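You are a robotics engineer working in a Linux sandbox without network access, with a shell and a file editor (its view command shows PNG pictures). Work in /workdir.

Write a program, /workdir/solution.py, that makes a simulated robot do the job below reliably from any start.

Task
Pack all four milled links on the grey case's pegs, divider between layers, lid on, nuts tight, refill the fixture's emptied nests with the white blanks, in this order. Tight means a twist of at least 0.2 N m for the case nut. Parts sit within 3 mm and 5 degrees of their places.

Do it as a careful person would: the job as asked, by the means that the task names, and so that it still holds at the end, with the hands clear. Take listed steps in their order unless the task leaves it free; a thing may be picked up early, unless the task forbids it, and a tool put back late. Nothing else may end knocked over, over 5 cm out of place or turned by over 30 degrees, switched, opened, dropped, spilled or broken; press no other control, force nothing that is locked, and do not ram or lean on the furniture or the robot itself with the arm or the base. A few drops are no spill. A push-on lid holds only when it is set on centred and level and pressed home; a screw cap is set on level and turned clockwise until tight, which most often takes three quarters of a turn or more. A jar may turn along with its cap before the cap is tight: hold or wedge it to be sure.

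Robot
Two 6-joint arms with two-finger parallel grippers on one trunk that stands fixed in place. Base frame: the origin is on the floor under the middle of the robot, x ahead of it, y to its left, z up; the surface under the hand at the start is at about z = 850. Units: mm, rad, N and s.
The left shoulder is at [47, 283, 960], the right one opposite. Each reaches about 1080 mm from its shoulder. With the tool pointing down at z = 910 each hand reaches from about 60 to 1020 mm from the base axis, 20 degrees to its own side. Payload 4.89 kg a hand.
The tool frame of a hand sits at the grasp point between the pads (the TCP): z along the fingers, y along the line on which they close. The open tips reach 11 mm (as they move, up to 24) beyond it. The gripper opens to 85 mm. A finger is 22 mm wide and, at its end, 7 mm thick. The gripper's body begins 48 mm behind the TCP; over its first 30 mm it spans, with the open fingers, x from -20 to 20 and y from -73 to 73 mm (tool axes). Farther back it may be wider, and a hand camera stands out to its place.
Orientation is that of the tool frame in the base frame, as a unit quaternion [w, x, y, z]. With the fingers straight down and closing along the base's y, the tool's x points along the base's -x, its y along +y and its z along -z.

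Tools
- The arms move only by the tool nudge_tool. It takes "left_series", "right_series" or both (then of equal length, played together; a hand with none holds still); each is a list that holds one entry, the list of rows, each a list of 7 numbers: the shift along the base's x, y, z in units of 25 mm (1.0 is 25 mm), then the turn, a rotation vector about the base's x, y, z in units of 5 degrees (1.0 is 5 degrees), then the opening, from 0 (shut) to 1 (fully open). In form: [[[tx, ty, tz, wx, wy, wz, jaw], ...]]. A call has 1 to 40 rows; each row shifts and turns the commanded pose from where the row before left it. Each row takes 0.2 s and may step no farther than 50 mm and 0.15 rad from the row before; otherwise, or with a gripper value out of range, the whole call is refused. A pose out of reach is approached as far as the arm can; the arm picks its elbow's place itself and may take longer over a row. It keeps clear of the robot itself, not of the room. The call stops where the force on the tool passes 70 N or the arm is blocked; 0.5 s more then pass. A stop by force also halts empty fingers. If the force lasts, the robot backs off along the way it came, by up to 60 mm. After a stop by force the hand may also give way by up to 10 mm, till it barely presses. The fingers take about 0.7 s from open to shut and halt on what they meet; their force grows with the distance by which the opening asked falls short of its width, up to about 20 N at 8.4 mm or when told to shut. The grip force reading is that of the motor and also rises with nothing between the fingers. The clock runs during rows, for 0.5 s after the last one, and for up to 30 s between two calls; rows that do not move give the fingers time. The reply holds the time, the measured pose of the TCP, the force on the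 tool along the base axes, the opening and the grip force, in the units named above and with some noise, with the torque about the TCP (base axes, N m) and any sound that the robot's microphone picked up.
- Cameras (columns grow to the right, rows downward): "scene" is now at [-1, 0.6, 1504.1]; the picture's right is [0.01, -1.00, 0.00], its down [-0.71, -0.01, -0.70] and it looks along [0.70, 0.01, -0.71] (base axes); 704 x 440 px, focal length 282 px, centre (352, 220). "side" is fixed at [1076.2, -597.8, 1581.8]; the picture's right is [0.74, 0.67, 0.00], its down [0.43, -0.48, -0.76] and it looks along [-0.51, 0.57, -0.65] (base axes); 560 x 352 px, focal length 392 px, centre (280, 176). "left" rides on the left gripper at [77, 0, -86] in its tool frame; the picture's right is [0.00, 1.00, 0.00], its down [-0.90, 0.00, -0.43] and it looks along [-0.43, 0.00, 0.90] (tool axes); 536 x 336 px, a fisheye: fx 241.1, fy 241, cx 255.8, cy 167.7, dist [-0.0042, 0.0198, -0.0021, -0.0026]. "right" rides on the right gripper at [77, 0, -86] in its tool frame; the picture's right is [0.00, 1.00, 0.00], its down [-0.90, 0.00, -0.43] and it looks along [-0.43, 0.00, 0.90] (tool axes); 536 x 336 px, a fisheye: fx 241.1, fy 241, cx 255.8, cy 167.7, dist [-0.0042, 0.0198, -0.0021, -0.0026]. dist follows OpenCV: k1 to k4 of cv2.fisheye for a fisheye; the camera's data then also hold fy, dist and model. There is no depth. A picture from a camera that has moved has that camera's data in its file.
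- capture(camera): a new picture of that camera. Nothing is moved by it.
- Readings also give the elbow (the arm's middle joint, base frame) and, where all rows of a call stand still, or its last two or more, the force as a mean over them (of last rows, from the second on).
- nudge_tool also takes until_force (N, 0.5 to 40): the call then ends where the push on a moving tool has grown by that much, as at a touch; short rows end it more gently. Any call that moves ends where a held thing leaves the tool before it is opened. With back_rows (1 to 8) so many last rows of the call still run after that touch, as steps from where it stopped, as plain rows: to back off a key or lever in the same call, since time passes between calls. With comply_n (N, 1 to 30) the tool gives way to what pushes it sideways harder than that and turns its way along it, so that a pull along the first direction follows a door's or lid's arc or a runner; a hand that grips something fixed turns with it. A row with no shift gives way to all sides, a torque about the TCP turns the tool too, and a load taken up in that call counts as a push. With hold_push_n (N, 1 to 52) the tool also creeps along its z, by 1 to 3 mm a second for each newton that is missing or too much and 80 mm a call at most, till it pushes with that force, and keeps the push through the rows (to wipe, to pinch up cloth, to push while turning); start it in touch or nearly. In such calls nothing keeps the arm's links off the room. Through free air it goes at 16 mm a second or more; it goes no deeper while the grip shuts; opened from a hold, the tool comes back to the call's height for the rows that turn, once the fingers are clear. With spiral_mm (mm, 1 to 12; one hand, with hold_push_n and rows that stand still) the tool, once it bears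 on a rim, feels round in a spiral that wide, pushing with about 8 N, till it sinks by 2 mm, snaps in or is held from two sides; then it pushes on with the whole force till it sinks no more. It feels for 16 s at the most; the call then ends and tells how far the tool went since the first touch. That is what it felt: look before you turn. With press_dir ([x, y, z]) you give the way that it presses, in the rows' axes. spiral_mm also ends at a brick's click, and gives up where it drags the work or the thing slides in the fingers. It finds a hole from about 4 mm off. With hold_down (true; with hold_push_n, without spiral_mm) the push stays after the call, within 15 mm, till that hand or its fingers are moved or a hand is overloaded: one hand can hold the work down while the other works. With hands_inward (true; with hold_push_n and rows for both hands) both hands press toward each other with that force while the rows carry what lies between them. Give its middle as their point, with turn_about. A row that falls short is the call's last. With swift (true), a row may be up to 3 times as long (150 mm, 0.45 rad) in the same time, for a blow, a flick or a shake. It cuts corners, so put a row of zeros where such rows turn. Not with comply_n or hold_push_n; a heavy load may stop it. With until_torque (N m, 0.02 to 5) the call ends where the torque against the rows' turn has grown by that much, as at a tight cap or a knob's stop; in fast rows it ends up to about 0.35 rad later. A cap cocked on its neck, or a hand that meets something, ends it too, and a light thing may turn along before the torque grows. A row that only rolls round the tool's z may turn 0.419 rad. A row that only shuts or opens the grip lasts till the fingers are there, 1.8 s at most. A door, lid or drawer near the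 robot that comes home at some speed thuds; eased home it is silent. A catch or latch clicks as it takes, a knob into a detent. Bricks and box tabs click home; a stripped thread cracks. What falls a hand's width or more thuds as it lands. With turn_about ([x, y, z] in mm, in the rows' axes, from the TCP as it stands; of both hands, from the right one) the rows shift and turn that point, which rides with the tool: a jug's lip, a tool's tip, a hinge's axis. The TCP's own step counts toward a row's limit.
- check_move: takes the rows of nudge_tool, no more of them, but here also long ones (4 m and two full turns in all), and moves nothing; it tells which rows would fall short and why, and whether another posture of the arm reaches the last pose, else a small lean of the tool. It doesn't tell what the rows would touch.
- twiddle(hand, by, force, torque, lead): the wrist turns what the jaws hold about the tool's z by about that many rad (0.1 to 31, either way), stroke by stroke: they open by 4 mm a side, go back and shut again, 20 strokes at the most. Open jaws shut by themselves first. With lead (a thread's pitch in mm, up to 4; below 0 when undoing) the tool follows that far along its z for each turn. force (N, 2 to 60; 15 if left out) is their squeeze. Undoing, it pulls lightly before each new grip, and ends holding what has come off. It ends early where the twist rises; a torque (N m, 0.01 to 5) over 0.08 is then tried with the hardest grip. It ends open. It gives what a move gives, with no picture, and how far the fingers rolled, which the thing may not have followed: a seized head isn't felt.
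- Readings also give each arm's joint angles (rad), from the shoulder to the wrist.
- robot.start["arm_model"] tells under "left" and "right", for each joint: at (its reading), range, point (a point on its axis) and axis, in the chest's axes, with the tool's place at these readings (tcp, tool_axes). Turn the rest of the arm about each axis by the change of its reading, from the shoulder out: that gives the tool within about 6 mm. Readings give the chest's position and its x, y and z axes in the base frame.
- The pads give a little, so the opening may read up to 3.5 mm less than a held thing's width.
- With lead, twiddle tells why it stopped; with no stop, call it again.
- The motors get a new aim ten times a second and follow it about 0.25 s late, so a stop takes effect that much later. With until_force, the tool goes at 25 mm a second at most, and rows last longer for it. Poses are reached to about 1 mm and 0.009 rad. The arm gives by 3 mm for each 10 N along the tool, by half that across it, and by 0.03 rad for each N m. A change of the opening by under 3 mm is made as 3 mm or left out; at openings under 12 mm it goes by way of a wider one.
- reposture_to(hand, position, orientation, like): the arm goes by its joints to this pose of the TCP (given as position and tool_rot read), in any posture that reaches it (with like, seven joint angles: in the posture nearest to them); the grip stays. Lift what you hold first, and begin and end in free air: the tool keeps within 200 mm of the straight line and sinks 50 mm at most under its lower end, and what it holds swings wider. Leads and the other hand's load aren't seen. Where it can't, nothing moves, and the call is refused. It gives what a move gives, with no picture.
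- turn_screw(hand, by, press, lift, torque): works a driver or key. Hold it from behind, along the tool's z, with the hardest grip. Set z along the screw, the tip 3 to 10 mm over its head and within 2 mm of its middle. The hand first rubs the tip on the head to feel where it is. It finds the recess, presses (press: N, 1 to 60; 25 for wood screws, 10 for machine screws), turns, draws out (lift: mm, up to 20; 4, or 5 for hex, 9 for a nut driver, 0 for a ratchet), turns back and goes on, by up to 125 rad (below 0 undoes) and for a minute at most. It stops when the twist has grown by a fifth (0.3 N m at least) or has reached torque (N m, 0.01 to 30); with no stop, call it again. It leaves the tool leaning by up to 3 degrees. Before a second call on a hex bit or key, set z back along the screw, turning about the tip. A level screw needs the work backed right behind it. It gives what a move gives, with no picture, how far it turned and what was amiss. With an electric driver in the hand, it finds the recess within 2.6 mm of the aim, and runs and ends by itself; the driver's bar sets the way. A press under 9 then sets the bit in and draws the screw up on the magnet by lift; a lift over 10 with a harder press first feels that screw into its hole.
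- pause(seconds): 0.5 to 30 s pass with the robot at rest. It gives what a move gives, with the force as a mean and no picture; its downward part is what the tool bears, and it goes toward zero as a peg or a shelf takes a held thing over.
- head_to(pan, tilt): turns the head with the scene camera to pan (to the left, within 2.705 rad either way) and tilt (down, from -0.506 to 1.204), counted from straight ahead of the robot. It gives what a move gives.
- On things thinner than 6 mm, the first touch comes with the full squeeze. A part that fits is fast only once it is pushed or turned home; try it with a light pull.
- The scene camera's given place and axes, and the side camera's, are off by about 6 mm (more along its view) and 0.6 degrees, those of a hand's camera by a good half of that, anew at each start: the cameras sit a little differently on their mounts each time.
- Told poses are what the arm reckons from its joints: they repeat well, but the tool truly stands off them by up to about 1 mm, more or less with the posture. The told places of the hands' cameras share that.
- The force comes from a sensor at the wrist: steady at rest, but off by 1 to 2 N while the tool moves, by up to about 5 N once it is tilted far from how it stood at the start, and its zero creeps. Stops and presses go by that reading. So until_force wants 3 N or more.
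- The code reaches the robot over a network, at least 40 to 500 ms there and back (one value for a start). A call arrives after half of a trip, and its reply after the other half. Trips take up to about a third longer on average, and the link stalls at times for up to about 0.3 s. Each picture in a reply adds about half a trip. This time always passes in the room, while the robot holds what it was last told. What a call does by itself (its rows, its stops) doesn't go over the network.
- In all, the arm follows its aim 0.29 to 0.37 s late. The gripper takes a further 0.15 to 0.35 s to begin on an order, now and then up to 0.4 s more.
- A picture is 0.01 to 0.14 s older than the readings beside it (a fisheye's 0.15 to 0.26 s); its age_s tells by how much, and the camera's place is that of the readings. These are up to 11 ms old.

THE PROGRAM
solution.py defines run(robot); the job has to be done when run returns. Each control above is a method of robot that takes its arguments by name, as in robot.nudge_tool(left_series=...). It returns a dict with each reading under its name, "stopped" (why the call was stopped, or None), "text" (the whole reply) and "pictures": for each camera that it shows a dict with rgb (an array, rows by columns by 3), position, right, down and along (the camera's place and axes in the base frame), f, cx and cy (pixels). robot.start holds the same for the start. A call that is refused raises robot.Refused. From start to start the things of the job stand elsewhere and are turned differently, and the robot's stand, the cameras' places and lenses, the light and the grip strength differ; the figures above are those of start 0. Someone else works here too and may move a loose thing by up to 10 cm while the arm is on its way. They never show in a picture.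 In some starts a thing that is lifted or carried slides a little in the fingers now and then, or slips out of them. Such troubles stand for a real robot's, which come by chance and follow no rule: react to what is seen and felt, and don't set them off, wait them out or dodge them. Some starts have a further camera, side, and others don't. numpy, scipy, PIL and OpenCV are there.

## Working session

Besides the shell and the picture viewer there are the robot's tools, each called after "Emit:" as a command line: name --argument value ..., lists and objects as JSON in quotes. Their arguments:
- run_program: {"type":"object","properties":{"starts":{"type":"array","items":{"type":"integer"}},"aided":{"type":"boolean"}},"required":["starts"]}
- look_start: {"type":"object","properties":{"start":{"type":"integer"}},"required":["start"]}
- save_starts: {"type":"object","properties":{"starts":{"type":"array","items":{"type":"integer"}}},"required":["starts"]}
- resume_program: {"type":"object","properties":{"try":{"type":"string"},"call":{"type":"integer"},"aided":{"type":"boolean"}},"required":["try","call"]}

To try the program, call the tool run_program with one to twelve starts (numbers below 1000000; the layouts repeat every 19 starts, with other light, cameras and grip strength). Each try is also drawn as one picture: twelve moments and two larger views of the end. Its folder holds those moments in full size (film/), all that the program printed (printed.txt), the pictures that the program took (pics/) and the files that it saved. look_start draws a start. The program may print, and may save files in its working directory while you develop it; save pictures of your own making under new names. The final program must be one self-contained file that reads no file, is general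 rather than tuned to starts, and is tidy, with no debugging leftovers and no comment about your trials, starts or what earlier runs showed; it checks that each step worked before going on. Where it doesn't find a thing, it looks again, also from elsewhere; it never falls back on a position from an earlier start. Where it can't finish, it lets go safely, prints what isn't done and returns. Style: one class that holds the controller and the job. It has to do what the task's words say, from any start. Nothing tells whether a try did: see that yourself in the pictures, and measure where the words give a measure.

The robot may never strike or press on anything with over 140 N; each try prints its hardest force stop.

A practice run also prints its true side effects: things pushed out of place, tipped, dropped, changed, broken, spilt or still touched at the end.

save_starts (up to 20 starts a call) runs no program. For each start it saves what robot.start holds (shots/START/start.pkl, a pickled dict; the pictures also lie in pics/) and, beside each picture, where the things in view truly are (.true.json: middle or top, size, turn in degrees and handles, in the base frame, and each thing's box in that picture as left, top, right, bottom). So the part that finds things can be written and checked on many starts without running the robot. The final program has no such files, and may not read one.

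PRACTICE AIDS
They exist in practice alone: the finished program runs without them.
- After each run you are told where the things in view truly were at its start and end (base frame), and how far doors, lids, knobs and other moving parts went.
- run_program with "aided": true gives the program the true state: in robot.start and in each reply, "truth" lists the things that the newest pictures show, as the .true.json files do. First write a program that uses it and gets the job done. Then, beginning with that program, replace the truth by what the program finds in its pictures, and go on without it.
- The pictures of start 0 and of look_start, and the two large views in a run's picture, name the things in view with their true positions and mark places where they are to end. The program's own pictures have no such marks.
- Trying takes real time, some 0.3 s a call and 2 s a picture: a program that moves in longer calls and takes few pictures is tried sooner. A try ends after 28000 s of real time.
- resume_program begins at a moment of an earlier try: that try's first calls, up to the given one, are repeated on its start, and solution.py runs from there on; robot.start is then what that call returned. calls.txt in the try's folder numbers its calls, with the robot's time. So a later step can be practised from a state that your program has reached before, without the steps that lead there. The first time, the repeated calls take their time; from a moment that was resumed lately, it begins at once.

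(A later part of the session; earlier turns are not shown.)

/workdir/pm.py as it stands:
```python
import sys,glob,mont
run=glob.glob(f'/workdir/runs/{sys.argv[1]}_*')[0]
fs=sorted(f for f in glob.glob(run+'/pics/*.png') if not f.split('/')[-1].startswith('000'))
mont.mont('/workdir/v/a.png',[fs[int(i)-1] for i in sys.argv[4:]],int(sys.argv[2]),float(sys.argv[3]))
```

```bash
cd /workdir; grep -v "^left\|^right\|^chest\|^head" runs/008_start0/printed.txt | cut -c1-520 | sed 's/stopped in row.*as was asked.*/TOUCH/'; python3 pm.py 008 2 1.6 3 4 5 6 9 10
```

```text
   picture 1 right (521.7 12.8 953.1 y0.23 t0.11) 85.3 t 359.7
  pick look right False <nut (521.2 13.0 849.7 y0.00 t0.00) sup 1.00 hol 1.00 seen 1.00 dbt 0.33> <nut (454.1 -59.6 850.3 y-0.00 t0.00) sup 1.00 hol 1.00 seen 1.00 dbt 0.30>
   picture 2 right (522.0 13.7 907.1 y0.11 t0.11) 85.3 t 361.7
  pick look right True <nut (521.3 12.9 850.8 y-0.00 t0.00) sup 1.00 hol 1.00 seen 1.00 dbt 0.33> <nut (454.6 -59.9 849.5 y-0.00 t0.00) sup 0.98 hol 1.00 seen 1.00 dbt 0.30>
  grip right nut (521.3 12.9 878.3 y0.00 t0.00) short -0.0 width 25.2 [0.0, -0.4, 0.5]
   picture 3 right (735.9 -59.9 952.5 y-90.16 t0.11) 25.2 t 373.2
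  held <nut (735.8 -61.0 924.2 y-90.01 t0.83) sup 0.86 hol 0.81 seen 0.71 dbt 1.27> change [ 0.5  -0.14 -1.21  0.44  0.58 -0.  ]
 lid <lid (653.9 -26.2 893.7 y0.23 t0.11) sup 0.79 hol 0.25 seen 0.95 dbt 0.07>
  seat (735.9 -25.9 909.9 y0.23 t0.11)
   settle 1 0.23
   move right (736.1 -25.2 926.5 y-90.04 t0.04) -> (736.2 -25.4 931.4 y-90.16 t0.11) [0.3, -0.4, 0.8] 25.2 TOUCH
short -7.170114744178022 t: 379.9
TOUCH
   picture 4 right (736.2 -25.4 931.4 y-90.16 t0.11) 25.2 t 379.9
0 None (735.9 -26.4 930.7 y-81.72 t0.16) [0.0, 0.2, -0.2] [-0.03, 0.01, -0.01] 38.5 404.2 [('case nut', [454.0, -60.0, 858.0], -12.0, 0, [850.0, 866.0], {}), ('case nut', [736.0, -27.0, 910.0], 84.0, 0, [902.0, 918.0], {}), ('link case', [654.0, -26.0, 879.0], -1.0, 0, [850.0, 909.0], {})]
t: 404.2
fingers rolled: 3.002
strokes: 3
1 None (736.5 -27.0 929.5 y-81.56 t0.34) [0.0, -0.6, -0.8] [0.09, 0.0, 0.01] 38.5 432.6 [('case nut', [454.0, -60.0, 858.0], -12.0, 0, [850.0, 866.0], {}), ('case nut', [736.0, -27.0, 909.0], 84.0, 0, [901.0, 917.0], {}), ('link case', [654.0, -26.0, 879.0], -1.0, 0, [850.0, 909.0], {})]
2 None (736.5 -27.9 928.8 y-81.65 t0.81) [0.3, -0.5, 0.1] [0.08, 0.04, -0.01] 38.5 461.6 [('case nut', [454.0, -60.0, 858.0], -12.0, 0, [850.0, 866.0], {}), ('case nut', [736.0, -27.0, 908.0], 83.0, 0, [900.0, 916.0], {}), ('link case', [654.0, -26.0, 879.0], -1.0, 0, [850.0, 909.0], {})]
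3 None (735.5 -27.9 928.0 y-81.49 t0.57) [-0.1, -0.2, -0.4] [0.04, -0.02, -0.01] 38.5 490.7 [('case nut', [454.0, -60.0, 858.0], -12.0, 0, [850.0, 866.0], {}), ('case nut', [736.0, -28.0, 907.0], 84.0, 0, [899.0, 915.0], {}), ('link case', [654.0, -26.0, 879.0], -1.0, 0, [850.0, 909.0], {})]
4 None (735.9 -27.5 927.5 y-81.73 t1.20) [0.4, 0.0, -0.5] [0.01, 0.06, 0.0] 38.5 519.7 [('case nut', [454.0, -60.0, 858.0], -12.0, 0, [850.0, 866.0], {}), ('case nut', [736.0, -28.0, 906.0], 84.0, 0, [898.0, 914.0], {}), ('link case', [654.0, -26.0, 879.0], -1.0, 0, [850.0, 909.0], {})]
5 None (735.5 -26.8 926.9 y-81.73 t1.23) [0.0, -0.3, -0.4] [0.05, 0.0, 0.0] 38.5 548.1 [('case nut', [454.0, -60.0, 858.0], -12.0, 0, [850.0, 866.0], {}), ('case nut', [736.0, -28.0, 905.0], 84.0, 0, [897.0, 913.0], {}), ('link case', [654.0, -26.0, 879.0], -1.0, 0, [850.0, 909.0], {})]
6 it turns too hard, or the strokes slip, at about 0.23 N m (734.4 -29.6 927.3 y25.91 t1.60) [0.2, -0.4, -0.4] [0.06, 0.03, 0.01] 39.3 584.8 [('case nut', [454.0, -60.0, 858.0], -12.0, 0, [850.0, 866.0], {}), ('case nut', [731.0, -31.0, 905.0], -160.0, 0, [897.0, 913.0], {}), ('link case', [651.0, -18.0, 879.0], -9.0, 0, [850.0, 909.0], {})]
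t: 584.8
fingers rolled: 4.049
strokes: 4
stopped: it turns too hard, or the strokes slip, at about 0.23 N m
t: 584.8
fingers rolled: 4.049
strokes: 4
stopped: it turns too hard, or the strokes slip, at about 0.23 N m
   picture 5 right (734.4 -29.6 927.3 y25.91 t1.60) 39.3 t 584.8
   picture 6 right (734.6 -29.7 972.1 y25.91 t1.60) 49.9 t 590.1
   picture 7 right (453.7 -59.6 953.4 y0.23 t0.11) 85.3 t 593.9
  pick look right False <nut (453.5 -59.5 850.1 y-0.00 t0.00) sup 1.00 hol 1.00 seen 1.00 dbt 0.34>
   picture 8 right (453.7 -59.8 908.3 y-0.23 t0.00) 85.3 t 596.0
  pick look right True <nut (454.0 -59.8 850.0 y-0.00 t0.01) sup 0.98 hol 1.00 seen 1.00 dbt 0.34>
  grip right nut (454.0 -59.8 877.5 y-0.00 t0.00) short -0.0 width 25.2 [-0.1, 0.1, 0.1]
   picture 9 right (571.1 -62.1 952.6 y-89.92 t0.11) 25.2 t 607.4
  held <nut (571.1 -62.2 925.6 y-89.67 t0.92) sup 0.86 hol 0.88 seen 0.71 dbt 1.33> change [-0.05 -0.01  0.27 -0.31  0.81 -0.  ]
 lid <lid (652.7 -24.8 893.3 y-0.16 t0.14) sup 0.28 hol 0.19 seen 0.97 dbt 0.18>
  seat (570.7 -24.6 909.1 y-0.16 t0.14)
   settle 2 0.15
   move right (570.7 -25.1 924.6 y-90.00 t0.09) -> (570.6 -25.0 924.4 y-90.00 t0.36) [0.2, 0.1, -0.5] 25.2 TOUCH
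short -12.161483162296577 t: 616.0
TOUCH
   picture 10 right (570.6 -25.0 924.4 y-90.00 t0.36) 25.2 t 616.0
0 the grip shut on nothing (571.4 -26.5 922.3 y-10.33 t0.26) [-0.4, 0.2, -0.1] [-0.01, -0.06, 0.01] 0.0 634.5 [('case nut', [554.0, -46.0, 863.0], 70.0, 90, [846.0, 880.0], {}), ('case nut', [723.0, -28.0, 905.0], -158.0, 0, [897.0, 913.0], {}), ('link case', [642.0, -18.0, 879.0], -7.0, 0, [850.0, 909.0], {})]
t: 634.5
fingers rolled: 0.698
strokes: 1
stopped: the grip shut on nothing
t: 634.5
fingers rolled: 0.698
strokes: 1
stopped: the grip shut on nothing
   picture 11 right (571.4 -26.5 922.3 y-10.33 t0.26) 0.0 t 634.5
   picture 12 right (571.0 -26.6 966.7 y-10.33 t0.26) 49.7 t 640.2
```

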